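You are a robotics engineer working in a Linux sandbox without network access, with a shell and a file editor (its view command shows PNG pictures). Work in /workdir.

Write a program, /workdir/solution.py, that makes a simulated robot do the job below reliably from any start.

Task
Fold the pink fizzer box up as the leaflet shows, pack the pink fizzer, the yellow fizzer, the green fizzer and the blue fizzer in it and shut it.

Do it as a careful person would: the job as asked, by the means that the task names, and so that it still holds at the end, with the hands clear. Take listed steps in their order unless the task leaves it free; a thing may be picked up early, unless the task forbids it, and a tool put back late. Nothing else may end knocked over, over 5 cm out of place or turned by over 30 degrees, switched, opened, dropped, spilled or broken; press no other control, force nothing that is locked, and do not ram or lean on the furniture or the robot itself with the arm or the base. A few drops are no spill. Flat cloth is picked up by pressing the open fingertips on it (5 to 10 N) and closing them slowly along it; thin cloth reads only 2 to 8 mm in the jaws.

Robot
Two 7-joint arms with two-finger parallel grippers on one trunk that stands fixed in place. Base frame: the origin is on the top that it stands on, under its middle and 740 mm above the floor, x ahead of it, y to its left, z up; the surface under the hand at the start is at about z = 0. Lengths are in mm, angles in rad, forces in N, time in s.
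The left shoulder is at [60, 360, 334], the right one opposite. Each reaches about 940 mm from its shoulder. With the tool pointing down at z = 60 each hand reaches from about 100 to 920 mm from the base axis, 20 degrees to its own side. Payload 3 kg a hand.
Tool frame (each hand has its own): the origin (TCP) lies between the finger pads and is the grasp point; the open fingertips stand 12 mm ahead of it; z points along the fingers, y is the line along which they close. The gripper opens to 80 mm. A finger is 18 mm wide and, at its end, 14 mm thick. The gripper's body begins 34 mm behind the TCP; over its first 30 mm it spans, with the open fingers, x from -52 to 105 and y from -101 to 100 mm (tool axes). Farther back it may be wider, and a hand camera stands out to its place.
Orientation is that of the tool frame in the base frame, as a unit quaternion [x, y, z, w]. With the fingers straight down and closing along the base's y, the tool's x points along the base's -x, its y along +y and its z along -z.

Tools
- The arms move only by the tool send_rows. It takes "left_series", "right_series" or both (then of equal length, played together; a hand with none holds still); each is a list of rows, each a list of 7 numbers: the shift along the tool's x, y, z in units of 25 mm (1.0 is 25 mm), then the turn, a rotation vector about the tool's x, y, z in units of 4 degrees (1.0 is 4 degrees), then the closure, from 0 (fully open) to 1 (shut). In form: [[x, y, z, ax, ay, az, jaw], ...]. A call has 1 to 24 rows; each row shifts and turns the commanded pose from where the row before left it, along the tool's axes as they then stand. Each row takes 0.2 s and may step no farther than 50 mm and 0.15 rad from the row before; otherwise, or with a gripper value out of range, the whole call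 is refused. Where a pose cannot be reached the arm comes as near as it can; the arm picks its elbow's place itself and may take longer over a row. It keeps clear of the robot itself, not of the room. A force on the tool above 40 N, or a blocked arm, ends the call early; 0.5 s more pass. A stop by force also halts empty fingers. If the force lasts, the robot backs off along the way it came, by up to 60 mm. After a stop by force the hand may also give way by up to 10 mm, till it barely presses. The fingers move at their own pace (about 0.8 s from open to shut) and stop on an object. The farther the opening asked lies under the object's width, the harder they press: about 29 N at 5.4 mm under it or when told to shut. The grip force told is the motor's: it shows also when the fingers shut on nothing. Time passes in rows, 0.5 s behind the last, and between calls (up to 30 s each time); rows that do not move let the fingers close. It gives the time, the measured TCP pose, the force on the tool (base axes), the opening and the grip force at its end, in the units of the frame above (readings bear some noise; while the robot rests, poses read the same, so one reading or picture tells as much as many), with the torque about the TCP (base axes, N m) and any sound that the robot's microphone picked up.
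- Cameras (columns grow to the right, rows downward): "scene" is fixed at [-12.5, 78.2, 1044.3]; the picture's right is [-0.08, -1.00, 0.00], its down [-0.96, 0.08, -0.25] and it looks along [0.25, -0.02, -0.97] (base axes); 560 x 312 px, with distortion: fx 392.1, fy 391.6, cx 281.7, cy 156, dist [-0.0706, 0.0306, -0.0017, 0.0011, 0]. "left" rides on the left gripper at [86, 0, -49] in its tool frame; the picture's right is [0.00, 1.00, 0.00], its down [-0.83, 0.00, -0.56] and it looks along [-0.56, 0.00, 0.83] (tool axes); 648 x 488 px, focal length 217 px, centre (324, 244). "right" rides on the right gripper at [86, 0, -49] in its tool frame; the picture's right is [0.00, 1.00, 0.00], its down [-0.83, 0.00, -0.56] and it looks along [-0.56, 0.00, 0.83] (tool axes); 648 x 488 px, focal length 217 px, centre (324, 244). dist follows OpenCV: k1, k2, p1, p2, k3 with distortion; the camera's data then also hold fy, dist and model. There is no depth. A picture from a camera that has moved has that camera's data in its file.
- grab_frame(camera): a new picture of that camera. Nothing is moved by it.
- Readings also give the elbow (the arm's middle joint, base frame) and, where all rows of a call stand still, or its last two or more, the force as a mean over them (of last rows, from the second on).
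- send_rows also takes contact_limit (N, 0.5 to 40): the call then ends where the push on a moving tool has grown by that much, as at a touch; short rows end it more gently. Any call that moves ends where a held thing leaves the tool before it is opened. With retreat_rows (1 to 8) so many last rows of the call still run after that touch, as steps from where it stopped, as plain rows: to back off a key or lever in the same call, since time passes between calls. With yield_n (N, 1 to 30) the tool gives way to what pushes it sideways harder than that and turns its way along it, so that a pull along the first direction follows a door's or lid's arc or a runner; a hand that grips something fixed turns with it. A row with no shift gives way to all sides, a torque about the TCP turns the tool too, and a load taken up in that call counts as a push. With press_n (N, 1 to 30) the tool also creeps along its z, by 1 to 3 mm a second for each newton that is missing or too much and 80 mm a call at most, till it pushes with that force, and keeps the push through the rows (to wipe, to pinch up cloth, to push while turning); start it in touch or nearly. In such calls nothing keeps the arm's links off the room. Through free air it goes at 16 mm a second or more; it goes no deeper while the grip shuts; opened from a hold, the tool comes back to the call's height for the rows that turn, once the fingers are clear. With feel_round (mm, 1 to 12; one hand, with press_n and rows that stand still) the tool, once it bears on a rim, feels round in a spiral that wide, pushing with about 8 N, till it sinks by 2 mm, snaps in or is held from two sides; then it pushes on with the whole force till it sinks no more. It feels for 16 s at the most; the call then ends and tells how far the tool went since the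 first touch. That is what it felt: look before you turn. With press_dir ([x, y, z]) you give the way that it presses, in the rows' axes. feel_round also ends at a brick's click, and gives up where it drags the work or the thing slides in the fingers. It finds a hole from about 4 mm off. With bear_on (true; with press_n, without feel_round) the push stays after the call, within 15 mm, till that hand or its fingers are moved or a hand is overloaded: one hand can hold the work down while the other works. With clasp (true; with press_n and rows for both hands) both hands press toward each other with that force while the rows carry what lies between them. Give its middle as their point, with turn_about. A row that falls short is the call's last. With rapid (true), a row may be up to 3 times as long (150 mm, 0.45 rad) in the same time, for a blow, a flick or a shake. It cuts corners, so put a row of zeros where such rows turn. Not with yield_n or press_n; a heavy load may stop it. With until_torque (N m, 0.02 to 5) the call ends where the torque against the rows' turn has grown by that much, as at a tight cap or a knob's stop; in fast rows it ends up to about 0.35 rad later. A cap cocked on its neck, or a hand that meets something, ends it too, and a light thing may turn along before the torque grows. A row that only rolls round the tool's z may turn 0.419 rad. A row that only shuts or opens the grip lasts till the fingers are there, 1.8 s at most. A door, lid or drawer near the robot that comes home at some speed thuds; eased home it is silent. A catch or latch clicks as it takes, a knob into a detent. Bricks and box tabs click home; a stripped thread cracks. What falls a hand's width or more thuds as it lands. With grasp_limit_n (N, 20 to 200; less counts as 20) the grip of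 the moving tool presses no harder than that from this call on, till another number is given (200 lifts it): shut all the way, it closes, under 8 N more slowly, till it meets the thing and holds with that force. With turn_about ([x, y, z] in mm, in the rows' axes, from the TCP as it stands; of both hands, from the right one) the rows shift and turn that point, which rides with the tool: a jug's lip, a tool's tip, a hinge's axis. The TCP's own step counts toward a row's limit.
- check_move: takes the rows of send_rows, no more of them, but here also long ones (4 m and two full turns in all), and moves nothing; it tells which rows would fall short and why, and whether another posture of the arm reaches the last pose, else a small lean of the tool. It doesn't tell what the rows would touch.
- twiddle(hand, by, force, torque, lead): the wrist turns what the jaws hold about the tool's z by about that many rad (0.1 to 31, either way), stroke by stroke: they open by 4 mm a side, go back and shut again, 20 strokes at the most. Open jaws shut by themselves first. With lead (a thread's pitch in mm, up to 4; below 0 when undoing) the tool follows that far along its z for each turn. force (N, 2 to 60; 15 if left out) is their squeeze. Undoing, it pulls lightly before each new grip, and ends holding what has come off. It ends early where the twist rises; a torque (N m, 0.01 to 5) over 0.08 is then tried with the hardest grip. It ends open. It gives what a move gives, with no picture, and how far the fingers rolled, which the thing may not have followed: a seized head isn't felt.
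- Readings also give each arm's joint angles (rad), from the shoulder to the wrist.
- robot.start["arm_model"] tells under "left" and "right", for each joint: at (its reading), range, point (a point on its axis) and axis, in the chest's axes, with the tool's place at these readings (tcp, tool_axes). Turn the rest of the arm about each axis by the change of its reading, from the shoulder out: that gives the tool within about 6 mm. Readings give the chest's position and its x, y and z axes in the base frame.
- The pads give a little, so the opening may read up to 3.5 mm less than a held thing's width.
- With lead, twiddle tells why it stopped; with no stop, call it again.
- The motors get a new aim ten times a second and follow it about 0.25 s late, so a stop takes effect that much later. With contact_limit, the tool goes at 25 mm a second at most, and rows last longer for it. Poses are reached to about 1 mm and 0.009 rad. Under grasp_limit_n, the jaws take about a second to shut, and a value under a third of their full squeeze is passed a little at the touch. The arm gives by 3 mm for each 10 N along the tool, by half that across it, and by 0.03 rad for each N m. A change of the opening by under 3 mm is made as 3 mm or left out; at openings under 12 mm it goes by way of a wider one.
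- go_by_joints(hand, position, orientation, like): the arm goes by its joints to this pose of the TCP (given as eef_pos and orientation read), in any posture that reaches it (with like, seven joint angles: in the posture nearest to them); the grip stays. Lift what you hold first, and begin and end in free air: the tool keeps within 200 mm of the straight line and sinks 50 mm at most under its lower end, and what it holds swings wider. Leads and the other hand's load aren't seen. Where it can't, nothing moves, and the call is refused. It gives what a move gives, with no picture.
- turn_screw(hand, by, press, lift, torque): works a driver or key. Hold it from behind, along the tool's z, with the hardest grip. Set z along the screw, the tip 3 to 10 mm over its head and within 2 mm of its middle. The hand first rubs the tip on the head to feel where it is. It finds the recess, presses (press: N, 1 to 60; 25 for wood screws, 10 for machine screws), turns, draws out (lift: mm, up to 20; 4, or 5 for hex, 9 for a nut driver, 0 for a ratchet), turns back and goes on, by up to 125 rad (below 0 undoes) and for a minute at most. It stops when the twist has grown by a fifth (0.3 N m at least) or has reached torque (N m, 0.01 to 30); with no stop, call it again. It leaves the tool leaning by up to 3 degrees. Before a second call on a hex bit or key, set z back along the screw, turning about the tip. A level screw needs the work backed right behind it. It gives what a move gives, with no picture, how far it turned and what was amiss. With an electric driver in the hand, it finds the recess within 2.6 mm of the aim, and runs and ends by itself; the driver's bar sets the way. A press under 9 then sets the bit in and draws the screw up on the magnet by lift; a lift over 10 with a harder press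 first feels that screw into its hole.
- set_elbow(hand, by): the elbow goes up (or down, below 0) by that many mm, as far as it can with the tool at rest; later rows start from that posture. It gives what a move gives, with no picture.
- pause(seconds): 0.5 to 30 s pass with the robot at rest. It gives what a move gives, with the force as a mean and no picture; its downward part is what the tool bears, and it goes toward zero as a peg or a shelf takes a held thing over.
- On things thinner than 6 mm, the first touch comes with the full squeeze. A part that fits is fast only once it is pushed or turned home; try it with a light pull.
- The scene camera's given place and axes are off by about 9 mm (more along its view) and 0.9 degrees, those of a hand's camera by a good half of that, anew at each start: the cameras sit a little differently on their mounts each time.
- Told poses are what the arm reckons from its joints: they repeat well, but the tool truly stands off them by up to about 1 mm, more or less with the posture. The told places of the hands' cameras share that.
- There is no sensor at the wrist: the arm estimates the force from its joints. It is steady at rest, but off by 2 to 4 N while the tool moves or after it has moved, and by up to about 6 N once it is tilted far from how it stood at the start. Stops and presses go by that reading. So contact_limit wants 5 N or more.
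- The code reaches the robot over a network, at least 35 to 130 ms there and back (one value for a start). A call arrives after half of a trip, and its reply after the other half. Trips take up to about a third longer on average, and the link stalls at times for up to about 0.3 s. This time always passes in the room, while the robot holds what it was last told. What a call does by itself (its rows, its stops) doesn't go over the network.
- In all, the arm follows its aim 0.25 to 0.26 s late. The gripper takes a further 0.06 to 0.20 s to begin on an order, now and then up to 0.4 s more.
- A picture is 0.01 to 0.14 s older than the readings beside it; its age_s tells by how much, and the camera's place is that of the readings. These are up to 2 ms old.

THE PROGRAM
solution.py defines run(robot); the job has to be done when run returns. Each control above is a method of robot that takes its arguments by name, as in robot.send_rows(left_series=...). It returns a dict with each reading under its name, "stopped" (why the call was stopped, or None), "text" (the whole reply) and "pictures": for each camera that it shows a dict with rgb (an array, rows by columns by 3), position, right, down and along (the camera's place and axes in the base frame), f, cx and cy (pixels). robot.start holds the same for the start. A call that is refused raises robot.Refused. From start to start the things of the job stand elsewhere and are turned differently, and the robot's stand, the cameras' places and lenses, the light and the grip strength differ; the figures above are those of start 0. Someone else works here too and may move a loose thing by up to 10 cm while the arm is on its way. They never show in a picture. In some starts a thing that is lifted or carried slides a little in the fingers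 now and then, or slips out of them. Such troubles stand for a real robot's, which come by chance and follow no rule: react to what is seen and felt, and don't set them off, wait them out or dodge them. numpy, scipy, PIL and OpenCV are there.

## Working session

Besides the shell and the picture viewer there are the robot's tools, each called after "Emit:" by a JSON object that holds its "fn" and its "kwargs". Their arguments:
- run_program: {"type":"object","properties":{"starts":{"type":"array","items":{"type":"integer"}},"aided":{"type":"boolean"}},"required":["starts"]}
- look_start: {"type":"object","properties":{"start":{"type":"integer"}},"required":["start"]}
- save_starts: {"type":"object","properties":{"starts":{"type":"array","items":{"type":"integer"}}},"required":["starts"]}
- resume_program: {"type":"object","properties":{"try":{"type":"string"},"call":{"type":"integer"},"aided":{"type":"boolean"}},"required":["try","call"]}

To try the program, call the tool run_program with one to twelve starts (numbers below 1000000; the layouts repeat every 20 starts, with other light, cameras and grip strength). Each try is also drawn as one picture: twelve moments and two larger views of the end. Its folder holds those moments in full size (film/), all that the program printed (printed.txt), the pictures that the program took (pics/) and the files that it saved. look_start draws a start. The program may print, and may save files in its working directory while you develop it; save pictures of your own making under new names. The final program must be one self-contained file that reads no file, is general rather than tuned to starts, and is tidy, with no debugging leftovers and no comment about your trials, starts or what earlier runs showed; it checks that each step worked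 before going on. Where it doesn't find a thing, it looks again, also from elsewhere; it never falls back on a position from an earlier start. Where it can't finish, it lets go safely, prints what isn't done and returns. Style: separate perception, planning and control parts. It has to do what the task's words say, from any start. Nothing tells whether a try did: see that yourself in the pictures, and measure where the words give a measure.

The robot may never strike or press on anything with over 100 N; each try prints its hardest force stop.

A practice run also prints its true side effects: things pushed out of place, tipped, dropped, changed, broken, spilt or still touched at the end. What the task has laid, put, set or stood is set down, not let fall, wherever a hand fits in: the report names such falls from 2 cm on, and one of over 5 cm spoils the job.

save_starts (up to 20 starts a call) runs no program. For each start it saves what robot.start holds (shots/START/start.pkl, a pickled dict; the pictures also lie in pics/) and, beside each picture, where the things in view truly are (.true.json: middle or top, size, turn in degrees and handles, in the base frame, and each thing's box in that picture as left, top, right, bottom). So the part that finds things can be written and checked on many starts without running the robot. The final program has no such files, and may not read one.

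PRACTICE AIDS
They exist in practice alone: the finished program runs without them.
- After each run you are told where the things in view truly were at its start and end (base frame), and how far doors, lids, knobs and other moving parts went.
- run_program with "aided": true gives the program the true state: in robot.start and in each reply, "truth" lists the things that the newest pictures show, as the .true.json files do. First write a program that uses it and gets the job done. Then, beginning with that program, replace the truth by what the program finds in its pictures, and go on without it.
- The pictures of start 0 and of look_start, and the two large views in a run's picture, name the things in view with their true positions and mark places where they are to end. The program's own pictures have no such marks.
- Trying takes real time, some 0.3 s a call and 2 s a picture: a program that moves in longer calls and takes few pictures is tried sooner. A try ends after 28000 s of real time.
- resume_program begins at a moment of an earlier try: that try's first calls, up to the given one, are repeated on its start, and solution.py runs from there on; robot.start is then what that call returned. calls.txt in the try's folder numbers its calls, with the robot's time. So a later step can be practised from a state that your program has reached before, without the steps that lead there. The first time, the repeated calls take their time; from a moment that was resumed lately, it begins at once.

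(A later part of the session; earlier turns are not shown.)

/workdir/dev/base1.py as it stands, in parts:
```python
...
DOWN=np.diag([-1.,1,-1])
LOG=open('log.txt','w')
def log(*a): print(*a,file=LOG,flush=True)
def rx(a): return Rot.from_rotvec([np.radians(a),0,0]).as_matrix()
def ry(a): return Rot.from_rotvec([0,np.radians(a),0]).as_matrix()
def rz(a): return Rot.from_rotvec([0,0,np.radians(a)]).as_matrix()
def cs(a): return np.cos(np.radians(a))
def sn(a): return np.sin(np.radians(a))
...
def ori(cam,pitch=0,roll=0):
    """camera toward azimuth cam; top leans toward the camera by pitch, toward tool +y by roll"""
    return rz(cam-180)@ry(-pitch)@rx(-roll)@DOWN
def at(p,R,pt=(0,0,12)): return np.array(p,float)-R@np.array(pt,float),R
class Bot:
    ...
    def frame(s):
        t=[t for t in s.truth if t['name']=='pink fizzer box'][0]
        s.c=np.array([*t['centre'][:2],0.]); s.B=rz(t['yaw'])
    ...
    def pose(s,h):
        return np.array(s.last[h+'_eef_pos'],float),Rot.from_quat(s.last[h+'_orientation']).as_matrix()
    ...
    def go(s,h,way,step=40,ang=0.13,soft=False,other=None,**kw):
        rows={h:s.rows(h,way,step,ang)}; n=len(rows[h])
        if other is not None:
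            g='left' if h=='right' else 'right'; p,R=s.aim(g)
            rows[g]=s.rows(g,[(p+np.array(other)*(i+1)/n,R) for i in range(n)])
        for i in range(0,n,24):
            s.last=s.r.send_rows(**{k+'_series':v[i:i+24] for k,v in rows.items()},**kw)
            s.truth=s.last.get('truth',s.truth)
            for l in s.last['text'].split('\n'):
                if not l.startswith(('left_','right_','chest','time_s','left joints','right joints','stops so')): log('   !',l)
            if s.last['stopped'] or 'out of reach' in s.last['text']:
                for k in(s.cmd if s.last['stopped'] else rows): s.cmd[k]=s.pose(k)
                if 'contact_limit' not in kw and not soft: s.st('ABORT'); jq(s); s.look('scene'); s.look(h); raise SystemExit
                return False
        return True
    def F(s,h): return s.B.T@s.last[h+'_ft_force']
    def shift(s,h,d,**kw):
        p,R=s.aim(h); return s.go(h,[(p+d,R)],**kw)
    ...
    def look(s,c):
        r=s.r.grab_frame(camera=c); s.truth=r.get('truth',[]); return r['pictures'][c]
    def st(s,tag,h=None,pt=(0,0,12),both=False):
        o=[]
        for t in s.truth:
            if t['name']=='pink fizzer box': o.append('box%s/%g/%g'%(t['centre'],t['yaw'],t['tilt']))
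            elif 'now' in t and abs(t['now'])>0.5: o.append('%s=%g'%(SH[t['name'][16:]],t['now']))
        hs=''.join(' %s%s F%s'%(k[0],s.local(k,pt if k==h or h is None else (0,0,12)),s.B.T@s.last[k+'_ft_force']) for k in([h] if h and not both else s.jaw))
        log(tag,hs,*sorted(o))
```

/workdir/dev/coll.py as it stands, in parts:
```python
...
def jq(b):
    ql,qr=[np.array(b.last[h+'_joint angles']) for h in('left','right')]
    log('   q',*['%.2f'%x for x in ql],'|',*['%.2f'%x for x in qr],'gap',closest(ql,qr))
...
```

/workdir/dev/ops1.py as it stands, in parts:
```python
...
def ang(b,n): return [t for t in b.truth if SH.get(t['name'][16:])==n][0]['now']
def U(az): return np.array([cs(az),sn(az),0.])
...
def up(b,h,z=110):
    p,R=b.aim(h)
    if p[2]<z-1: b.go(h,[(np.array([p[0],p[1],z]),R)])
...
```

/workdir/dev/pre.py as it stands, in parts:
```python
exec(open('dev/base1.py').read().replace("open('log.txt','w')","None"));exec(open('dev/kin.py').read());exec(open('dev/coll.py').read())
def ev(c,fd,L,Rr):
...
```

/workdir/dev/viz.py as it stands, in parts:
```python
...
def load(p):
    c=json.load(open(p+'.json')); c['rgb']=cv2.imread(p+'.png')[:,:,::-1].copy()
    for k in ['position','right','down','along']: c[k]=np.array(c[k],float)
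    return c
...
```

View /workdir/w/a.png

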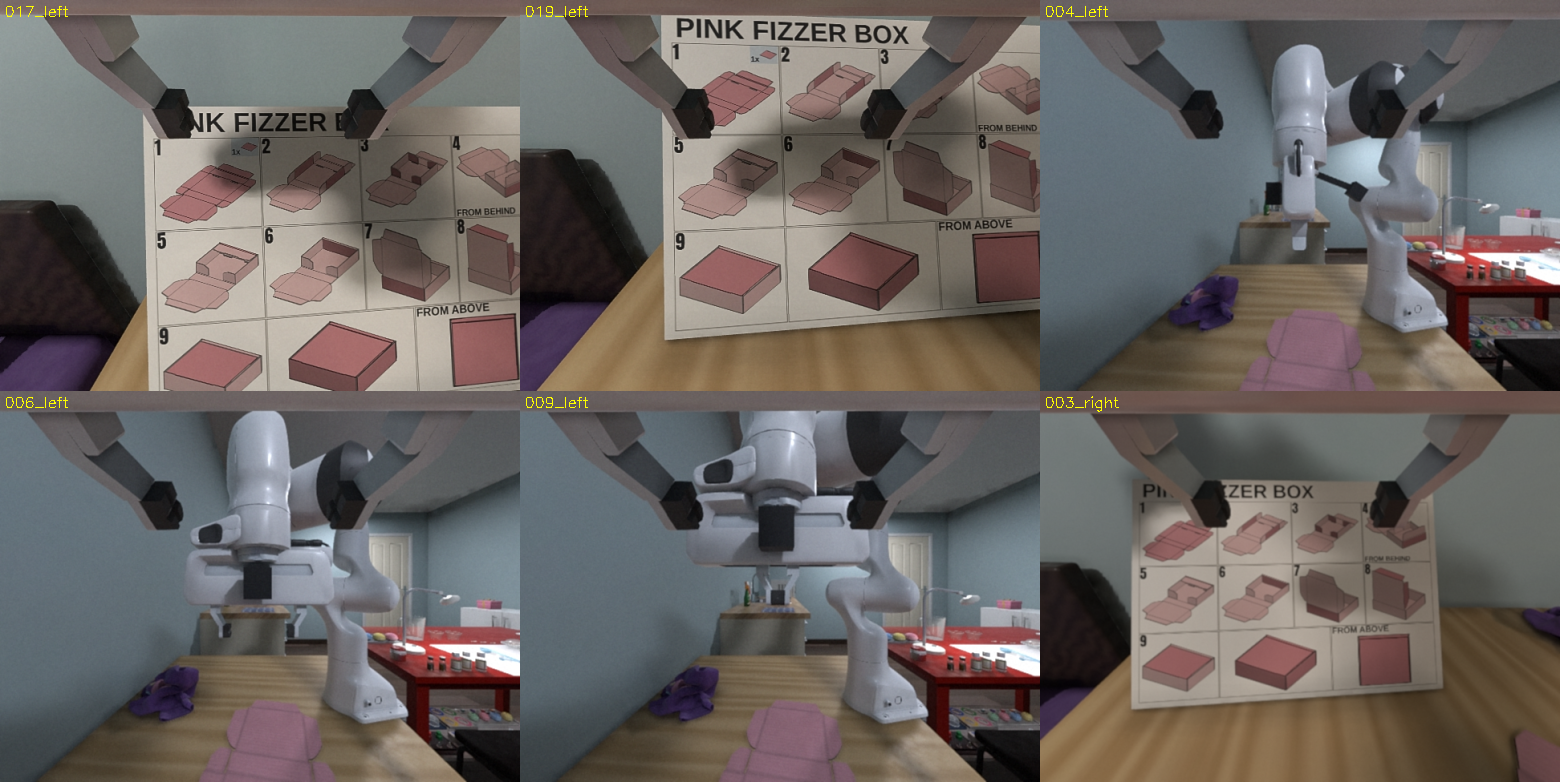

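```bash
cd /workdir; cat > dev/ops2.py <<'E'
def cpose(o,az,side,d,rho,w,z=3):
    """inner finger planted d inside the hinge, hand leaning inward by rho"""
    R=ori(az+90*side,0,-side*rho)
    return (*at(np.array([*o,0.])-U(az)*d+(z+14*max(0,-sn(rho)))*Z,R,(0,-side*(w/2+14),12)),w)
def gst(b,h,tag,side):
    w=b.last[h+'_width']; b.st('%s w%.1f g%.1f T%s'%(tag,w,b.last[h+'_gripper_force'],np.round(b.B.T@b.last[h+'_wrist_torque'],2).tolist()),h,(0,side*w/2,12))
def need(d,L,th,rho):
    H=np.array([d,-1.5]); n=np.array([sn(th),-cs(th)]); e1=np.array([cs(rho),sn(rho)]); C=H+L*np.array([cs(th),sn(th)])+1.5*n
    return (C@e1 if th-rho<90 else (H@n+1.5)/(e1@n))-14, C@[-sn(rho),cs(rho)]
def nip(b,h,side,o,az,L,P=22,top=28,sq=3.2):
    w=L+7; d=w+14-L+1.5; r0=-np.degrees(3/w); C=lambda *a:cpose(o,az,side,*a)
    b.go(h,[C(d-7,r0-3,w,12)],step=25); b.go(h,[C(d-7,r0-3,w,3+w*sn(3)-1.5)],step=2); gst(b,h,'table',side)
    b.go(h,[C(d,r0-3,w,3+w*sn(3)-1.5)],step=2); gst(b,h,'edge',side)
    b.go(h,[C(d,r0+.5,w,3-P/K)],step=1.5); gst(b,h,'press',side)
    w-=sq; b.go(h,[C(d,r0+.5,w,3-P/K)]*2); gst(b,h,'squeeze',side)
    for a0,a1 in[(r0,5),(5,15),(15,top)]:
        b.go(h,[C(d,r,w,3-P/K) for r in np.linspace(a0,a1,7)[1:]]); gst(b,h,'roll%g'%a1,side)
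    b.go(h,[C(d,top,w+12,3-P/K)]*2); b.go(h,[C(d,10,w+16,8)],step=5); gst(b,h,'free',side)
def curl(b,h,side,o,az,L,th0,th1,d=48,P=20,rmax=22,marks=(30,45,60,90,120,135)):
    C=lambda *a:cpose(o,az,side,d,*a); z=3-P/K
    hh=min(8,max(0,L*sn(th0)-1.5))
    def rho(th):
        rs=np.linspace(-2,rmax,100); want=hh+np.interp(th,[th0+20,90],[0,10])
        return rs[np.argmin([abs(need(d,L,th,r)[1]-want) for r in rs])]
    b.go(h,[C(rho(th0),80,8)],step=10); b.go(h,[C(rho(th0)+1.5,80,z)],step=1.5); gst(b,h,'plant',side)
    w=80; way=[]; marks=[m for m in marks if th0<m<th1]; rl=-99
    for th in np.arange(th0,th1+.1,.5):
        r=rho(th); wn=need(d,L,th,r)[0]-np.interp(th,[45,70],[3.5,1.5])
        if wn<=w-3.05 or r>rl+2 or th>th1-.4:
            if wn<=w-3.05 or th>th1-.4: w=wn
            way.append(C(r+1.5,w,z)); rl=r
            if marks and th>marks[0] or th>th1-.4:
                marks=marks[1:]; b.go(h,way); way=[]; gst(b,h,'th%g r%.0f'%(th,r),side)
    b.go(h,[C(rmax,x,z) for x in np.linspace(w,66,6)[1:]]); gst(b,h,'open',side)
    b.shift(h,Z*15,step=5); up(b,h,90); gst(b,h,'up',side)
E
sed -i 's#dev/ops1.py#dev/ops1.py dev/ops2.py#' dev/mk
cat > dev/e8.py <<'E'
def run(robot):
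    b=Bot(robot); h='right'
    b.go('left',[([330,330,330],rz(-90)@DOWN)])
    b.go('right',[([330,-130,330],ori(-90))]); b.go('right',[([320,-40,330],ori(-90,-34))]); b.look(h); b.frame(); log(len(b.truth))
    o,az,side=(81.5,0),0,1
    b.go(h,[cpose(o,az,side,15,0,50,80)])
    nip(b,h,side,o,az,43.5); b.frame()
    curl(b,h,side,o,az,43.5,ang(b,'Rs'),147); jq(b); b.frame()
    o,az,side=(-81.5,0),180,-1
    b.go(h,[cpose(o,az,side,48,0,80,80)])
    curl(b,h,side,o,az,43.5,0,147); jq(b)
    b.look(h)
E
dev/mk e8
```

```text
(no output)
```

Emit:
{"fn": "run_program", "kwargs": {"starts": [13], "aided": true}}

```text
start 13: the program ran to its end; ended at 29 s after 20 calls; force stops 1, the hardest at 40 N; side effects: none; picture: runs/034_start13/film.png
truly, at the start (base frame, mm): pink fizzer box middle [327.0, -59.0, 2.0], turned 171.0 degrees; pink fizzer middle [332.0, 333.0, 13.0], turned 94.0 degrees; pink fizzer box inside top [327.0, -61.0, 3.0], turned 171.0 degrees; yellow fizzer middle [327.0, 409.0, 13.0], turned 94.0 degrees; green fizzer middle [256.0, 328.0, 13.0], turned 94.0 degrees; blue fizzer middle [251.0, 404.0, 13.0], turned 94.0 degrees; fizzer box leaflet middle [599.0, 249.0, 133.0], turned -88.0 degrees; pink fizzer box left front ear middle [443.0, 22.0, 2.0], turned to -0.0 degrees (shut 90.0, open 0.0); pink fizzer box left side middle [429.0, -75.0, 2.0], turned to 0.0 degrees (shut 90.0, open 0.0); pink fizzer box inner wall middle [349.0, 84.0, 2.0], turned to 0.0 degrees (shut 90.0, open 0.0); pink fizzer box wall top middle [345.0, 60.0, 2.0], turned to -0.0 degrees (shut 90.0, open 0.0); pink fizzer box front wall middle [341.0, 35.0, 2.0], turned to -0.0 degrees (shut 90.0, open 0.0); fizzer tray middle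 [292.0, 368.0, 6.0], turned 94.0 degrees; pink fizzer box left back ear middle [414.0, -169.0, 2.0], turned to 0.0 degrees (shut 90.0, open 0.0); pink fizzer box right front ear middle [240.0, 53.0, 2.0], turned to -0.0 degrees (shut 90.0, open 0.0); pink fizzer box back wall middle [312.0, -154.0, 2.0], turned to -0.0 degrees (shut 90.0, open 0.0)
truly, at the end (base frame, mm): pink fizzer box middle [335.0, -62.0, 2.0], turned 171.0 degrees; pink fizzer middle [332.0, 333.0, 13.0], turned 94.0 degrees; pink fizzer box inside top [335.0, -64.0, 3.0], turned 171.0 degrees; yellow fizzer middle [327.0, 409.0, 13.0], turned 94.0 degrees; green fizzer middle [256.0, 328.0, 13.0], turned 94.0 degrees; blue fizzer middle [251.0, 404.0, 13.0], turned 94.0 degrees; pink fizzer box right side middle [233.0, -46.0, 2.0], turned to 1.3 degrees (shut 90.0, open 0.0); pink fizzer box right front ear middle [249.0, 50.0, 2.0], turned to 0.0 degrees (shut 90.0, open 0.0); pink fizzer box right back ear middle [219.0, -140.0, 2.0], turned to 0.3 degrees (shut 90.0, open 0.0); pink fizzer box front wall middle [350.0, 32.0, 2.0], turned to 0.1 degrees (shut 90.0, open 0.0); pink fizzer box back wall middle [320.0, -157.0, 2.0], turned to 0.1 degrees (shut 90.0, open 0.0); pink fizzer box wall top middle [354.0, 57.0, 2.0], turned to -0.0 degrees (shut 90.0, open 0.0); pink fizzer box inner wall middle [358.0, 81.0, 2.0], turned to -0.0 degrees (shut 90.0, open 0.0); pink fizzer box left side middle [437.0, -79.0, 2.0], turned to 0.1 degrees (shut 90.0, open 0.0); pink fizzer box left front ear middle [452.0, 18.0, 2.0], turned to -0.0 degrees (shut 90.0, open 0.0); pink fizzer box left back ear middle [422.0, -173.0, 2.0], turned to 0.1 degrees (shut 90.0, open 0.0)
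truly, parts that move: pink fizzer box left front ear turns from 90 (shut) to 0 (open) degrees: -0 at the start, -0 to -0 on the way, -0 at the end; pink fizzer box left side turns from 90 (shut) to 0 (open) degrees: 0 at the start, 0 to 0.1 on the way, 0.1 at the end; pink fizzer box inner wall turns from 90 (shut) to 0 (open) degrees: 0 at the start, 0 to 0 on the way, -0 at the end; pink fizzer box wall top turns from 90 (shut) to 0 (open) degrees: -0 at the start, -0 to -0 on the way, -0 at the end; pink fizzer box front wall turns from 90 (shut) to 0 (open) degrees: -0 at the start, -0 to 0.1 on the way, 0.1 at the end; pink fizzer box left back ear turns from 90 (shut) to 0 (open) degrees: 0 at the start, 0 to 0.1 on the way, 0.1 at the end; pink fizzer box right front ear turns from 90 (shut) to 0 (open) degrees: -0 at the start, -0 to -0 on the way, 0 at the end; pink fizzer box back wall turns from 90 (shut) to 0 (open) degrees: -0 at the start, -0 to 0.1 on the way, 0.1 at the end
```

```bash
cd /workdir; dev/lg
```

```text
16
table w49.7 g0.0 T[0.09, -0.39, -0.01]  r[130.2  -0.2   1.5] F[-0.8 -1.9 12.4] box[327.0, -59.0, 2.0]/171/0
edge w51.7 g5.9 T[0.24, -0.74, -0.22]  r[129.6  -0.2   1.3] F[13.2 -2.6 12.8] box[327.0, -59.0, 2.0]/171/0
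press w51.2 g4.6 T[0.14, -0.26, 0.17]  r[129.2  -0.5   0.7] F[16.6  2.6 28.8] box[327.0, -59.0, 2.0]/171/0
squeeze w47.3 g1.2 T[0.01, -0.21, 0.01]  r[124.6  -0.8   0.8] F[11.9  3.3 27.9] box[327.0, -60.0, 2.0]/171/0
roll5 w46.3 g0.0 T[-0.08, 0.67, -0.12]  r[121.   -1.8   6.4] F[ 7.4  2.2 20.3] Rs=1.5 box[330.0, -59.0, 2.0]/171/0
roll15 w46.1 g0.1 T[0.07, 0.63, -0.13]  r[118.8  -1.2  15.9] F[ 5.9 -1.2 19. ] Rs=1.5 box[330.0, -59.0, 2.0]/171/0
roll28 w45.5 g0.1 T[-0.07, 0.59, -0.2]  r[113.   -1.8  28.7] F[ 6.6  1.  20.6] Rs=1.5 box[331.0, -59.0, 2.0]/171/0
free w63.6 g0.1 T[-0.31, 0.21, 0.0]  r[135.4  -0.5  21.1] F[ 1.6 -0.1 -1. ] Rs=1.4 box[333.0, -61.0, 2.0]/171/0
plant w79.7 g0.1 T[-0.06, 0.72, -0.14]  r[127.4  -1.1   1.7] F[ 4.5  3.4 15.4] Rs=1.4 box[333.0, -61.0, 2.0]/171/0
   ! stopped in row 2 (right hand): the force on the tool passed its limit at 40 N (the readings are from after the stop); the commanded pose is now the measured one
ABORT  l[  64.3 -385.8  318.3] F[-0.4 -0.1 -1.4] r[86.2 -0.7  3.4] F[ 1.5 -1.5  0.3] Rs=1.3 box[335.0, -62.0, 2.0]/171/0
   q 0.10 -0.94 0.01 2.85 0.01 1.23 -1.47 | 0.74 0.36 0.11 2.71 -0.84 0.08 0.28 gap 304 L7[-38.   0. -52.] R5[-88.   0. -36.]
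```

```bash
cd /workdir; python3 - <<'E'
s=open('dev/base1.py').read()
s=s.replace("""            s.truth=s.last.get('truth',s.truth)
            for l""","""            s.truth=s.last.get('truth',s.truth)
            if i+24>=n and not s.last['stopped']: DATA.append((h,s.cmd[h],s.pose(h),*[np.array(s.last[h+k]) for k in('_joint angles','_ft_force','_wrist_torque')])); pickle.dump(DATA,open('data.pkl','wb'))
            for l""").replace("def log(","DATA=[]\ndef log(")
open('dev/base1.py','w').write(s)
s=open('dev/ops2.py').read()
a=s.index('def nip'); e=s.index('def curl')
s=s[:a]+'''def plant(b,h,C,rho,w,P,side):
    """returns offset"""
    p,R,w=C(rho,w); b.go(h,[(p+5*Z,R,w)],step=20); off=-Z*P/K*.7
    for i in range(4):
        b.go(h,[(p+off,R,w)],step=2); gst(b,h,'plant',side)
        d=(b.F(h)-Z*P)/K
        if np.linalg.norm(d)<1: break
        off=off+d
    return off
def nip(b,h,side,o,az,L,P=22,top=28,w=62,N=12,dr=1.2):
    d=w+14-L-4; r0=-np.degrees(3/(w-6))+dr; off=np.zeros(3)
    def C(r,w): p,R,w=cpose(o,az,side,d,r,w); return p+off,R,w
    off=plant(b,h,C,r0,w,P,side)
    for i in range(5):
        w-=3.1; b.go(h,[C(r0,w)]*2); gst(b,h,'squeeze',side)
        if b.last[h+'_gripper_force']>N: break
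    for a0,a1 in[(r0,2),(2,8),(8,18),(18,top)]:
        b.go(h,[C(r,w) for r in np.linspace(a0,a1,6)[1:]]); gst(b,h,'roll%g'%a1,side)
        if b.last[h+'_gripper_force']<N*.8 and a1<top: w-=3.1; b.go(h,[C(a1,w)]*2); gst(b,h,'squeeze',side)
    b.go(h,[C(top,w+12)]*2); off=Z*5; b.go(h,[C(10,w+16)],step=5); gst(b,h,'free',side)
'''+s[e:]
s=s.replace("""    C=lambda *a:cpose(o,az,side,d,*a); z=3-P/K
""","""    off=np.zeros(3); z=0
    def C(r,w,z=0): p,R,w=cpose(o,az,side,d,r,w); return p+off,R,w
""").replace("b.go(h,[C(rho(th0),80,8)],step=10); b.go(h,[C(rho(th0)+1.5,80,z)],step=1.5); gst(b,h,'plant',side)","off=plant(b,h,C,rho(th0)+1.5,80,P,side)")
open('dev/ops2.py','w').write(s)
E
cat > dev/e8.py <<'E'
def run(robot):
    b=Bot(robot); h='right'; b.look(h); b.frame()
    for o,az,side,n,w in[((81.5,0),0,1,'Rs',62),((-81.5,0),180,-1,'Ls',80)]:
        b.go(h,[cpose(o,az,side,w-33,0,w,80)])
        nip(b,h,side,o,az,43.5,w=w,top=26 if w<70 else 21); b.frame()
        if ang(b,n)>5: curl(b,h,side,o,az,43.5,ang(b,n),147); jq(b); b.frame()
        up(b,h,90)
    b.look(h)
E
dev/mk e8; cat runs/034_start13/calls.txt | head -5
```

```text
1 3.2 s send_rows
2 6.3 s send_rows
3 7.9 s send_rows
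4 8.0 s grab_frame
5 10.1 s send_rows
```

Emit:
{"fn": "resume_program", "kwargs": {"try": "034_start13", "call": 3, "aided": true}}

```text
start 13: the program ran to its end; ended at 18 s after 11 calls; force stops 1, the hardest at 40 N; side effects: fizzer box is still touched; picture: runs/035_start13/film.png
truly, at the start (base frame, mm): pink fizzer box middle [327.0, -59.0, 2.0], turned 171.0 degrees; pink fizzer middle [332.0, 333.0, 13.0], turned 94.0 degrees; pink fizzer box inside top [327.0, -61.0, 3.0], turned 171.0 degrees; yellow fizzer middle [327.0, 409.0, 13.0], turned 94.0 degrees; green fizzer middle [256.0, 328.0, 13.0], turned 94.0 degrees; blue fizzer middle [251.0, 404.0, 13.0], turned 94.0 degrees; fizzer box leaflet middle [599.0, 249.0, 133.0], turned -88.0 degrees; pink fizzer box left front ear middle [443.0, 22.0, 2.0], turned to -0.0 degrees (shut 90.0, open 0.0); pink fizzer box left side middle [429.0, -75.0, 2.0], turned to 0.0 degrees (shut 90.0, open 0.0); pink fizzer box inner wall middle [349.0, 84.0, 2.0], turned to 0.0 degrees (shut 90.0, open 0.0); pink fizzer box wall top middle [345.0, 60.0, 2.0], turned to -0.0 degrees (shut 90.0, open 0.0); pink fizzer box front wall middle [341.0, 35.0, 2.0], turned to -0.0 degrees (shut 90.0, open 0.0); fizzer tray middle [292.0, 368.0, 6.0], turned 94.0 degrees; pink fizzer box left back ear middle [414.0, -169.0, 2.0], turned to 0.0 degrees (shut 90.0, open 0.0); pink fizzer box right front ear middle [240.0, 53.0, 2.0], turned to -0.0 degrees (shut 90.0, open 0.0); pink fizzer box back wall middle [312.0, -154.0, 2.0], turned to -0.0 degrees (shut 90.0, open 0.0)
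truly, at the end (base frame, mm): pink fizzer box middle [331.0, -63.0, 2.0], turned 171.0 degrees; pink fizzer middle [332.0, 333.0, 13.0], turned 94.0 degrees; pink fizzer box inside top [331.0, -65.0, 3.0], turned 171.0 degrees; yellow fizzer middle [327.0, 409.0, 13.0], turned 94.0 degrees; green fizzer middle [256.0, 328.0, 13.0], turned 94.0 degrees; blue fizzer middle [251.0, 404.0, 13.0], turned 94.0 degrees; pink fizzer box right side middle [229.0, -47.0, 2.0], turned to 1.0 degrees (shut 90.0, open 0.0); pink fizzer box right front ear middle [245.0, 50.0, 2.0], turned to 0.1 degrees (shut 90.0, open 0.0); pink fizzer box right back ear middle [215.0, -141.0, 2.0], turned to 0.5 degrees (shut 90.0, open 0.0); pink fizzer box front wall middle [347.0, 31.0, 2.0], turned to 0.0 degrees (shut 90.0, open 0.0); pink fizzer box back wall middle [316.0, -158.0, 2.0], turned to 0.0 degrees (shut 90.0, open 0.0); pink fizzer box wall top middle [351.0, 56.0, 2.0], turned to -0.0 degrees (shut 90.0, open 0.0); pink fizzer box inner wall middle [355.0, 80.0, 2.0], turned to -0.0 degrees (shut 90.0, open 0.0); pink fizzer box left side middle [433.0, -80.0, 2.0], turned to 0.0 degrees (shut 90.0, open 0.0); pink fizzer box left front ear middle [449.0, 17.0, 2.0], turned to 0.0 degrees (shut 90.0, open 0.0); pink fizzer box left back ear middle [418.0, -174.0, 2.0], turned to 0.2 degrees (shut 90.0, open 0.0)
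truly, parts that move: pink fizzer box left front ear turns from 90 (shut) to 0 (open) degrees: -0 at the start, -0 to -0 on the way, 0 at the end; pink fizzer box left side turns from 90 (shut) to 0 (open) degrees: 0 at the start, 0 to 0 on the way, 0 at the end; pink fizzer box inner wall turns from 90 (shut) to 0 (open) degrees: 0 at the start, 0 to 0 on the way, -0 at the end; pink fizzer box wall top turns from 90 (shut) to 0 (open) degrees: -0 at the start, -0 to -0 on the way, -0 at the end; pink fizzer box front wall turns from 90 (shut) to 0 (open) degrees: -0 at the start, -0 to -0 on the way, 0 at the end; pink fizzer box left back ear turns from 90 (shut) to 0 (open) degrees: 0 at the start, 0 to 0.2 on the way, 0.2 at the end; pink fizzer box right front ear turns from 90 (shut) to 0 (open) degrees: -0 at the start, -0 to 0.1 on the way, 0.1 at the end; pink fizzer box back wall turns from 90 (shut) to 0 (open) degrees: -0 at the start, -0 to 0.1 on the way, 0 at the end
```

```bash
cd /workdir; dev/lg
```

```text
plant w61.9 g0.1 T[0.2, 0.07, 0.01]  r[129.9  -0.4   0.6] F[ 1.5  1.  15.7] box[327.0, -59.0, 2.0]/171/0
plant w61.9 g0.0 T[0.22, 0.02, 0.03]  r[129.9  -0.4   0.6] F[-1.1  1.9 22.2] box[327.0, -59.0, 2.0]/171/0
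squeeze w59.4 g1.3 T[0.15, -0.15, 0.04]  r[128.5  -0.5   0.6] F[ 0.6  3.2 21.5] box[326.0, -59.0, 2.0]/171/0
squeeze w56.8 g2.0 T[-0.04, -0.04, -0.01]  r[126.4  -0.9   0.8] F[ 6.8  2.7 21.4] box[326.0, -59.0, 2.0]/171/0
squeeze w56.1 g13.5 T[-0.05, -0.15, 0.07]  r[126.   -0.9   0.8] F[ 8.8  4.2 21.9] box[326.0, -59.0, 2.0]/171/0
   ! stopped in row 3 (right hand): the force on the tool passed its limit at 40 N (the readings are from after the stop); the commanded pose is now the measured one
ABORT  l[  57.9 -384.8  318.4] F[-0.8 -1.6 -0.8] r[96.1 -2.   2.5] F[ 0.8 -1.6 -0.3] Rs=1 box[331.0, -63.0, 2.0]/171/0
   q 0.10 -0.94 0.01 2.85 0.01 1.23 -1.47 | 1.07 0.35 -0.09 2.76 -0.56 0.01 0.12 gap 281 L4[ 0. 80.  0.] R4[   0.    0. -300.]
```

```bash
cd /workdir; python3 -c "
import pickle,numpy as np
from scipy.spatial.transform import Rotation as R
np.set_printoptions(precision=2,suppress=True,linewidth=200)
for h,c,m,q,F,T in pickle.load(open('runs/035_start13/data.pkl','rb')):
    print(q,m[0]-c[0],np.degrees(R.from_matrix(m[1]@c[1].T).as_rotvec()),F,T)
"; cat runs/035_start13/calls.txt
```

```text
[ 0.71  0.03  0.36  2.85 -0.04  0.26 -0.3 ] [-0.4   0.45  0.2 ] [ 0.07 -0.09 -0.08] [-1.6  1.1 -1.1] [ 0.08 -0.15 -0.14]
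[ 1.    0.33 -0.03  2.77 -0.54  0.04  0.09] [-1.14  0.41  0.02] [-0.18  0.1   0.4 ] [-0.8 -1.2  0.6] [ 0.31 -0.05  0.14]
[ 1.04  0.35 -0.06  2.76 -0.55  0.02  0.11] [-0.94  0.71  5.22] [-0.11 -0.15  0.24] [-1.6 -0.8 15.7] [-0.21 -0.04  0.01]
[ 1.04  0.35 -0.06  2.76 -0.55  0.02  0.11] [-0.37  1.    7.37] [-0.03 -0.08  0.24] [ 0.8 -2.  22.2] [-0.22  0.01  0.03]
[ 1.04  0.35 -0.07  2.76 -0.55  0.02  0.11] [-1.7   1.24  7.32] [-0.03 -0.08  0.24] [-1.1 -3.1 21.5] [-0.12  0.17  0.04]
[ 1.04  0.35 -0.07  2.76 -0.56  0.01  0.11] [-2.43  1.78  7.47] [ 0.12 -0.25  0.24] [-7.1 -1.6 21.4] [ 0.05  0.03 -0.01]
[ 1.04  0.35 -0.07  2.76 -0.56  0.02  0.11] [-3.86  2.12  7.42] [-0.04 -0.24  0.4 ] [-9.4 -2.8 21.9] [0.07 0.14 0.07]
1 3.2 s send_rows
2 6.3 s send_rows
3 7.9 s send_rows
4 8.0 s grab_frame
5 10.0 s send_rows
6 11.3 s send_rows
7 13.1 s send_rows
8 14.1 s send_rows
9 15.1 s send_rows
10 16.1 s send_rows
11 17.0 s send_rows
12 18.1 s send_rows
13 18.1 s grab_frame
14 18.2 s grab_frame
```

```bash
cd /workdir; cat > dev/e9.py <<'E'
class Stop(Exception): pass
def trial(b,h,side,o,az,L,P,w,dr,pitch,yaw,N,top):
    d=w+14-L-3.5; r0=-np.degrees(3/(w+14))+dr; off=np.zeros(3); out=['P%g w%g dr%g p%g y%g N%g:'%(P,w,dr,pitch,yaw,N)]
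    def C(r,w):
        R=ori(az+90*side+yaw,pitch,-side*r)
        return (*at(np.array([*o,0.])-U(az)*d+(3+14*max(0,-sn(r))+5.5*sn(abs(pitch)))*Z+off,R,(0,-side*(w/2+14),12)),w)
    def go(tag,way,**k):
        if not b.go(h,way,soft=True,**k): out.append('STOP '+tag); raise Stop
    g=lambda:b.last[h+'_gripper_force']
    try:
        off=Z*3; go('a',[C(r0,w)],step=20); off=-Z*P/K; go('plant',[C(r0,w)],step=2.5)
        dd=(b.F(h)-Z*P)/K; off=off+dd*.7; out.append('T%.2f'%(b.B.T@b.last[h+'_wrist_torque'])[1])
        for i in range(5):
            w-=3.1; p,R,_=C(r0,max(w,d+L-14)); go('sq',[(p,R,w)]*1)
            if g()>N: break
        wa=b.last[h+'_width']; out.append('g%.0f F%s'%(g(),b.F(h)))
        for a0,a1 in[(r0,top/2),(top/2,top)]:
            go('roll%g'%a1,[(*C(r,wa)[:2],w) for r in np.linspace(a0,a1,5)[1:]]); out.append('[%.1f g%.0f]'%(ang(b,'Rs'),g()))
        go('open',[C(top,w+9)])
    except Stop: pass
    b.jaw[h]=max(0,1-(w+9)/80); b.shift(h,Z*12,step=6); b.frame(); log(*out,'rest',ang(b,'Rs'),b.c)
def run(robot):
    b=Bot(robot); h='right'; b.look(h); b.frame(); o,az,side=(81.5,0),0,1
    b.go(h,[cpose(o,az,side,30,0,62,60)])
    for rep in range(2):
      for P,w,dr,pitch,yaw,N in[(15,62,.9,0,0,8),(15,62,.9,3,3,8),(10,62,.6,0,0,6),(15,80,.9,0,0,8),(15,50,.9,0,0,8),(15,62,1.6,0,0,8),(22,62,1.3,3,3,12),(22,62,1.3,0,0,12)]:
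        trial(b,h,side,o,az,43.5,P,w,dr,pitch,yaw,N,np.degrees(11/(w+14)))
E
dev/mk e9
```

```text
(no output)
```

Emit:
{"fn": "resume_program", "kwargs": {"try": "034_start13", "call": 3, "aided": true}}

```text
start 13: the program ran to its end; ended at 196 s after 141 calls; force stops 2, the hardest at 40 N; side effects: none; picture: runs/036_start13/film.png
truly, at the start (base frame, mm): pink fizzer box middle [327.0, -59.0, 2.0], turned 171.0 degrees; pink fizzer middle [332.0, 333.0, 13.0], turned 94.0 degrees; pink fizzer box inside top [327.0, -61.0, 3.0], turned 171.0 degrees; yellow fizzer middle [327.0, 409.0, 13.0], turned 94.0 degrees; green fizzer middle [256.0, 328.0, 13.0], turned 94.0 degrees; blue fizzer middle [251.0, 404.0, 13.0], turned 94.0 degrees; fizzer box leaflet middle [599.0, 249.0, 133.0], turned -88.0 degrees; pink fizzer box left front ear middle [443.0, 22.0, 2.0], turned to -0.0 degrees (shut 90.0, open 0.0); pink fizzer box left side middle [429.0, -75.0, 2.0], turned to 0.0 degrees (shut 90.0, open 0.0); pink fizzer box inner wall middle [349.0, 84.0, 2.0], turned to 0.0 degrees (shut 90.0, open 0.0); pink fizzer box wall top middle [345.0, 60.0, 2.0], turned to -0.0 degrees (shut 90.0, open 0.0); pink fizzer box front wall middle [341.0, 35.0, 2.0], turned to -0.0 degrees (shut 90.0, open 0.0); fizzer tray middle [292.0, 368.0, 6.0], turned 94.0 degrees; pink fizzer box left back ear middle [414.0, -169.0, 2.0], turned to 0.0 degrees (shut 90.0, open 0.0); pink fizzer box right front ear middle [240.0, 53.0, 2.0], turned to -0.0 degrees (shut 90.0, open 0.0); pink fizzer box back wall middle [312.0, -154.0, 2.0], turned to -0.0 degrees (shut 90.0, open 0.0)
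truly, at the end (base frame, mm): pink fizzer box middle [364.0, -67.0, 2.0], turned 175.0 degrees; pink fizzer middle [332.0, 333.0, 13.0], turned 94.0 degrees; pink fizzer box inside top [364.0, -69.0, 3.0], turned 175.0 degrees; yellow fizzer middle [327.0, 409.0, 13.0], turned 94.0 degrees; green fizzer middle [256.0, 328.0, 13.0], turned 94.0 degrees; blue fizzer middle [251.0, 404.0, 13.0], turned 94.0 degrees; pink fizzer box right side middle [261.0, -58.0, 2.0], turned to 0.1 degrees (shut 90.0, open 0.0); pink fizzer box right back ear middle [253.0, -153.0, 2.0], turned to 1.3 degrees (shut 90.0, open 0.0); pink fizzer box right front ear middle [270.0, 39.0, 2.0], turned to 0.4 degrees (shut 90.0, open 0.0); pink fizzer box back wall middle [356.0, -163.0, 2.0], turned to 0.0 degrees (shut 90.0, open 0.0); pink fizzer box front wall middle [372.0, 28.0, 2.0], turned to 0.1 degrees (shut 90.0, open 0.0); pink fizzer box wall top middle [374.0, 53.0, 2.0], turned to -0.0 degrees (shut 90.0, open 0.0); pink fizzer box inner wall middle [376.0, 77.0, 2.0], turned to -0.0 degrees (shut 90.0, open 0.0); pink fizzer box right lid wing middle [255.0, -247.0, 2.0], turned to 0.1 degrees (shut 90.0, open 0.0); pink fizzer box left side middle [467.0, -76.0, 2.0], turned to 0.3 degrees (shut 90.0, open 0.0); pink fizzer box lid middle [348.0, -253.0, 2.0], turned to -0.0 degrees (shut 90.0, open 0.0)
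truly, parts that move: pink fizzer box left front ear turns from 90 (shut) to 0 (open) degrees: -0 at the start, -0 to -0 on the way, -0 at the end; pink fizzer box left side turns from 90 (shut) to 0 (open) degrees: 0 at the start, 0 to 0.3 on the way, 0.3 at the end; pink fizzer box inner wall turns from 90 (shut) to 0 (open) degrees: 0 at the start, 0 to 0 on the way, -0 at the end; pink fizzer box wall top turns from 90 (shut) to 0 (open) degrees: -0 at the start, -0 to -0 on the way, -0 at the end; pink fizzer box front wall turns from 90 (shut) to 0 (open) degrees: -0 at the start, -0 to 0.2 on the way, 0.1 at the end; pink fizzer box left back ear turns from 90 (shut) to 0 (open) degrees: 0 at the start, 0 to 0 on the way, 0 at the end; pink fizzer box right front ear turns from 90 (shut) to 0 (open) degrees: -0 at the start, -0 to 0.4 on the way, 0.4 at the end; pink fizzer box back wall turns from 90 (shut) to 0 (open) degrees: -0 at the start, -0 to 0.2 on the way, 0 at the end
```

```bash
cd /workdir; dev/lg
```

```text
   ! stopped in row 1 (right hand): the force on the tool passed its limit at 40 N (the readings are from after the stop); the commanded pose is now the measured one
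P15 w62 dr0.9 p0 y0 N8: T0.24 g11 F[ 5.5  3.5 13.6] [6.8 g5] [0.1 g0] STOP open rest 0.3 [335. -61.   0.]
P15 w62 dr0.9 p3 y3 N8: T0.60 g10 F[ 3.9  0.2 15.1] [7.6 g8] [0.2 g0] rest 0.2 [336. -61.   0.]
P10 w62 dr0.6 p0 y0 N6: T0.62 g9 F[2.6 1.1 9. ] [8.4 g7] [0.0 g0] rest 0.1 [336. -61.   0.]
P15 w80 dr0.9 p0 y0 N8: T0.61 g11 F[ 7.3  2.6 14.5] [1.4 g0] [1.4 g0] rest 1.4 [344. -63.   0.]
P15 w50 dr0.9 p0 y0 N8: T0.34 g10 F[ 5.3  1.1 17.2] [8.8 g9] [14.7 g7] rest 0.1 [345. -63.   0.]
P15 w62 dr1.6 p0 y0 N8: T0.62 g10 F[ 1.9  1.6 16.2] [0.7 g0] [0.7 g0] rest 0.7 [345. -64.   0.]
P22 w62 dr1.3 p3 y3 N12: T0.78 g18 F[ 7.1 -1.1 19.6] [7.8 g16] [14.1 g14] rest 0.3 [346. -64.   0.]
P22 w62 dr1.3 p0 y0 N12: T0.68 g17 F[ 2.4  3.8 21. ] [7.5 g16] [12.9 g13] rest 0.2 [348. -65.   0.]
P15 w62 dr0.9 p0 y0 N8: T0.34 g11 F[ 4.4 -1.4 15.9] [8.5 g9] [0.0 g0] rest 0.1 [348. -65.   0.]
P15 w62 dr0.9 p3 y3 N8: T0.29 g10 F[ 4.7 -0.5 17.5] [7.6 g8] [0.2 g0] rest 0.2 [349. -65.   0.]
P10 w62 dr0.6 p0 y0 N6: T0.43 g8 F[ 1.6 -1.1  9.7] [7.7 g4] [0.3 g0] rest 0.3 [351. -65.   0.]
P15 w80 dr0.9 p0 y0 N8: T0.85 g13 F[ 5.   0.  15.3] [7.7 g12] [13.6 g9] rest 0.1 [353. -66.   0.]
P15 w50 dr0.9 p0 y0 N8: T0.27 g8 F[ 1.5  1.1 12.8] [7.8 g7] [0.0 g0] rest 0.2 [354. -66.   0.]
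P15 w62 dr1.6 p0 y0 N8: T0.81 g11 F[ 2.8  0.8 16.3] [1.0 g0] [1.0 g0] rest 1.0 [354. -66.   0.]
   ! stopped in row 1 (right hand): the force on the tool passed its limit at 40 N (the readings are from after the stop); the commanded pose is now the measured one
P22 w62 dr1.3 p3 y3 N12: T0.85 g18 F[ 7.4 -1.7 24.3] [6.6 g17] [11.8 g15] STOP open rest 0.1 [363. -67.   0.]
P22 w62 dr1.3 p0 y0 N12: T0.63 g16 F[ 2.6 -1.  20.6] [6.9 g16] [12.7 g13] rest 0.1 [364. -67.   0.]
```

```bash
cd /workdir; cat >> dev/ops2.py <<'E'
class Stop(Exception): pass
def curl(b,h,side,o,az,L,th0,th1,d=47,P=21,N=12,rmid=28,rend=22,marks=(12,25,45,60,90,120,135)):
    off=np.zeros(3); g=lambda:b.last[h+'_gripper_force']
    def C(r,w,wc=None): p,R,w=cpose(o,az,side,d,r,w); return p+off,R,(w if wc is None else wc)
    def go(tag,way,**k):
        ok=b.go(h,way,soft=True,**k); gst(b,h,tag,side)
        if not ok: raise Stop
    h0=min(8,max(-.5,L*sn(th0)-1.5)); rs=np.linspace(-3,40,400)
    def rho(th): return min(np.interp(th,[70,120],[rmid,rend]),rs[np.argmin([abs(need(d,L,th,r)[1]-h0) for r in rs])])
    dr=1.2; r=rho(th0); w0=need(d,L,th0,r)[0]; w=min(80,w0+5)
    try:
        off=Z*3; b.go(h,[C(r+dr,w)],step=20); off=-Z*P/K; go('plant',[C(r+dr,w)],step=2.5); off=off+.7*(b.F(h)-Z*P)/K
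        bias=0
        if th0<30:
            for i in range(5):
                w-=3.1; go('sq',[C(r+dr,max(w,w0),w)])
                if g()>N: break
            bias=b.last[h+'_width']-w0
        way=[]; marks=[m for m in marks if th0<m<th1]; rl=r
        for th in np.arange(th0,th1+.1,.5):
            r=rho(th); wn=need(d,L,th,r)[0]+bias; wc=wn-np.interp(th,[30,60],[5.5,1.5]); last=th>th1-.5
            if wc<=w-3.05 or abs(r-rl)>2 or last:
                if wc<=w-3.05 or last: w=wc
                way.append(C(r+dr,wn,w)); rl=r
                if marks and th>marks[0] or last:
                    marks=marks[1:]; go('th%g r%.0f wn%.1f'%(th,r,wn),way); way=[]
                    if g()<1.5: raise Stop
        go('open',[C(rend,x) for x in np.linspace(w,min(80,d+22),6)[1:]]); done=True
    except Stop: b.jaw[h]=0; done=False
    b.shift(h,Z*15,step=5); up(b,h,60); gst(b,h,'up',side); b.frame()
    return done
E
cat > dev/e8.py <<'E'
def run(robot):
    b=Bot(robot); h='right'; b.look(h); b.frame()
    for o,az,side,n in[((81.5,0),0,1,'Rs'),((-81.5,0),180,-1,'Ls')]:
        b.go(h,[cpose(o,az,side,47,0,80,80)])
        for i in range(3):
            if curl(b,h,side,o,az,43.5,ang(b,n),147): break
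        up(b,h,90); jq(b)
    b.look(h)
E
dev/mk e8
```

```text
(no output)
```

Emit:
{"fn": "resume_program", "kwargs": {"try": "034_start13", "call": 3, "aided": true}}

```text
start 13: the program ran to its end; ended at 29 s after 19 calls; force stops 1, the hardest at 40 N; side effects: fizzer box is still touched; picture: runs/037_start13/film.png
truly, at the start (base frame, mm): pink fizzer box middle [327.0, -59.0, 2.0], turned 171.0 degrees; pink fizzer middle [332.0, 333.0, 13.0], turned 94.0 degrees; pink fizzer box inside top [327.0, -61.0, 3.0], turned 171.0 degrees; yellow fizzer middle [327.0, 409.0, 13.0], turned 94.0 degrees; green fizzer middle [256.0, 328.0, 13.0], turned 94.0 degrees; blue fizzer middle [251.0, 404.0, 13.0], turned 94.0 degrees; fizzer box leaflet middle [599.0, 249.0, 133.0], turned -88.0 degrees; pink fizzer box left front ear middle [443.0, 22.0, 2.0], turned to -0.0 degrees (shut 90.0, open 0.0); pink fizzer box left side middle [429.0, -75.0, 2.0], turned to 0.0 degrees (shut 90.0, open 0.0); pink fizzer box inner wall middle [349.0, 84.0, 2.0], turned to 0.0 degrees (shut 90.0, open 0.0); pink fizzer box wall top middle [345.0, 60.0, 2.0], turned to -0.0 degrees (shut 90.0, open 0.0); pink fizzer box front wall middle [341.0, 35.0, 2.0], turned to -0.0 degrees (shut 90.0, open 0.0); fizzer tray middle [292.0, 368.0, 6.0], turned 94.0 degrees; pink fizzer box left back ear middle [414.0, -169.0, 2.0], turned to 0.0 degrees (shut 90.0, open 0.0); pink fizzer box right front ear middle [240.0, 53.0, 2.0], turned to -0.0 degrees (shut 90.0, open 0.0); pink fizzer box back wall middle [312.0, -154.0, 2.0], turned to -0.0 degrees (shut 90.0, open 0.0)
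truly, at the end (base frame, mm): pink fizzer box middle [335.0, -63.0, 2.0], turned 171.0 degrees; pink fizzer middle [332.0, 333.0, 13.0], turned 94.0 degrees; pink fizzer box inside top [334.0, -64.0, 3.0], turned 171.0 degrees; yellow fizzer middle [327.0, 409.0, 13.0], turned 94.0 degrees; green fizzer middle [256.0, 328.0, 13.0], turned 94.0 degrees; blue fizzer middle [251.0, 404.0, 13.0], turned 94.0 degrees; pink fizzer box right side middle [233.0, -47.0, 2.0], turned to 0.2 degrees (shut 90.0, open 0.0); pink fizzer box right front ear middle [248.0, 50.0, 2.0], turned to 0.0 degrees (shut 90.0, open 0.0); pink fizzer box right back ear middle [218.0, -141.0, 2.0], turned to 0.3 degrees (shut 90.0, open 0.0); pink fizzer box front wall middle [349.0, 32.0, 2.0], turned to 0.0 degrees (shut 90.0, open 0.0); pink fizzer box back wall middle [320.0, -157.0, 2.0], turned to 0.0 degrees (shut 90.0, open 0.0); pink fizzer box wall top middle [353.0, 57.0, 2.0], turned to -0.0 degrees (shut 90.0, open 0.0); pink fizzer box inner wall middle [357.0, 81.0, 2.0], turned to -0.0 degrees (shut 90.0, open 0.0); pink fizzer box left side middle [437.0, -78.0, 2.0], turned to 0.1 degrees (shut 90.0, open 0.0); pink fizzer box right lid wing middle [214.0, -235.0, 2.0], turned to 0.0 degrees (shut 90.0, open 0.0); pink fizzer box lid middle [306.0, -247.0, 2.0], turned to -0.0 degrees (shut 90.0, open 0.0)
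truly, parts that move: pink fizzer box left front ear turns from 90 (shut) to 0 (open) degrees: -0 at the start, -0 to -0 on the way, -0 at the end; pink fizzer box left side turns from 90 (shut) to 0 (open) degrees: 0 at the start, 0 to 0.1 on the way, 0.1 at the end; pink fizzer box inner wall turns from 90 (shut) to 0 (open) degrees: 0 at the start, 0 to 0 on the way, -0 at the end; pink fizzer box wall top turns from 90 (shut) to 0 (open) degrees: -0 at the start, -0 to -0 on the way, -0 at the end; pink fizzer box front wall turns from 90 (shut) to 0 (open) degrees: -0 at the start, -0 to 0.1 on the way, 0 at the end; pink fizzer box left back ear turns from 90 (shut) to 0 (open) degrees: 0 at the start, 0 to 0 on the way, 0 at the end; pink fizzer box right front ear turns from 90 (shut) to 0 (open) degrees: -0 at the start, -0 to -0 on the way, 0 at the end; pink fizzer box back wall turns from 90 (shut) to 0 (open) degrees: -0 at the start, -0 to 0.2 on the way, 0 at the end
```

```bash
cd /workdir; dev/lg
```

```text
plant w79.7 g0.1 T[0.0, 0.8, -0.2]  r[128.8  -1.1   0.8] F[ 3.1  6.7 17.6] box[327.0, -59.0, 2.0]/171/0
sq w76.4 g0.0 T[-0.0, 0.72, -0.26]  r[126.1  -1.2   0.8] F[ 3.5  1.8 17.1] box[327.0, -59.0, 2.0]/171/0
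sq w75.5 g7.9 T[0.0, 0.45, -0.08]  r[125.6  -1.2   0.6] F[ 2.5 -0.2 17.9] box[326.0, -59.0, 2.0]/171/0
sq w74.3 g14.4 T[-0.01, 0.69, -0.18]  r[125.4  -1.3   0.7] F[ 3.5  0.3 18.7] box[326.0, -59.0, 2.0]/171/0
th13.5 r5 wn73.7 w69.9 g0.1 T[-0.1, 0.7, 0.21]  r[120.9  -0.9   9.2] F[ 4.3 -0.7 14.1] box[327.0, -59.0, 2.0]/171/0
up w79.9 g0.0 T[-0.08, 0.11, -0.01]  r[125.9   1.4  52.1] F[ 1.1 -1.9  0.1] box[331.0, -61.0, 2.0]/171/0
plant w79.5 g0.0 T[-0.28, 0.63, -0.16]  r[128.5  -1.3   0.9] F[ 4.6  7.7 15.7] box[331.0, -61.0, 2.0]/171/0
sq w76.4 g0.1 T[-0.18, 0.82, -0.02]  r[125.8  -1.3   0.6] F[ 3.   2.9 18.6] box[331.0, -61.0, 2.0]/171/0
sq w75.7 g8.5 T[-0.24, 0.64, -0.08]  r[125.4  -1.2   0.6] F[ 2.6  2.  17.5] box[331.0, -61.0, 2.0]/171/0
sq w74.5 g13.2 T[-0.18, 0.78, 0.07]  r[125.3  -1.1   0.5] F[ 3.6  0.8 17.2] box[331.0, -61.0, 2.0]/171/0
th13.6 r5 wn73.9 w70.1 g0.0 T[-0.03, 0.65, -0.02]  r[120.3  -0.7   9.3] F[ 5.4 -2.2 15. ] box[332.0, -61.0, 2.0]/171/0
   ! stopped in row 2 (right hand): the force on the tool passed its limit at 40 N (the readings are from after the stop); the commanded pose is now the measured one
ABORT  l[  62.2 -386.3  318.3] F[-0.  -0.4 -1. ] r[85.1 -0.5  7.9] F[ 1.3  0.1 -0.7] box[335.0, -63.0, 2.0]/171/0
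   q 0.10 -0.94 0.01 2.85 0.01 1.23 -1.47 | 0.51 0.36 0.35 2.74 -0.49 0.11 -0.09 gap 302 L7[-38.   0. -52.] R5[-88.   0. -36.]
```

```bash
cd /workdir; python3 - <<'E'
s=open('dev/ops2.py').read()
s=s.replace("""                if g()>N: break
            bias=""","""                if g()>2: break
            go('seat',[C(r-.6,w0,w)])
            w-=max(3.1,(N-g())/3.2); go('sq',[C(r-.6,w0,w)])
            bias=""").replace("P=21,N=12,rmid","P=23,N=17,rmid")
s=s.replace("""    except Stop: b.jaw[h]=0; done=False
    b.shift(h,Z*15,step=5); up(b,h,60)""","""    except Stop: done=False
    b.shift(h,Z*10,step=4,soft=True); b.jaw[h]=0; up(b,h,60)""")
open('dev/ops2.py','w').write(s)
E
dev/mk e8
```

```text
(no output)
```

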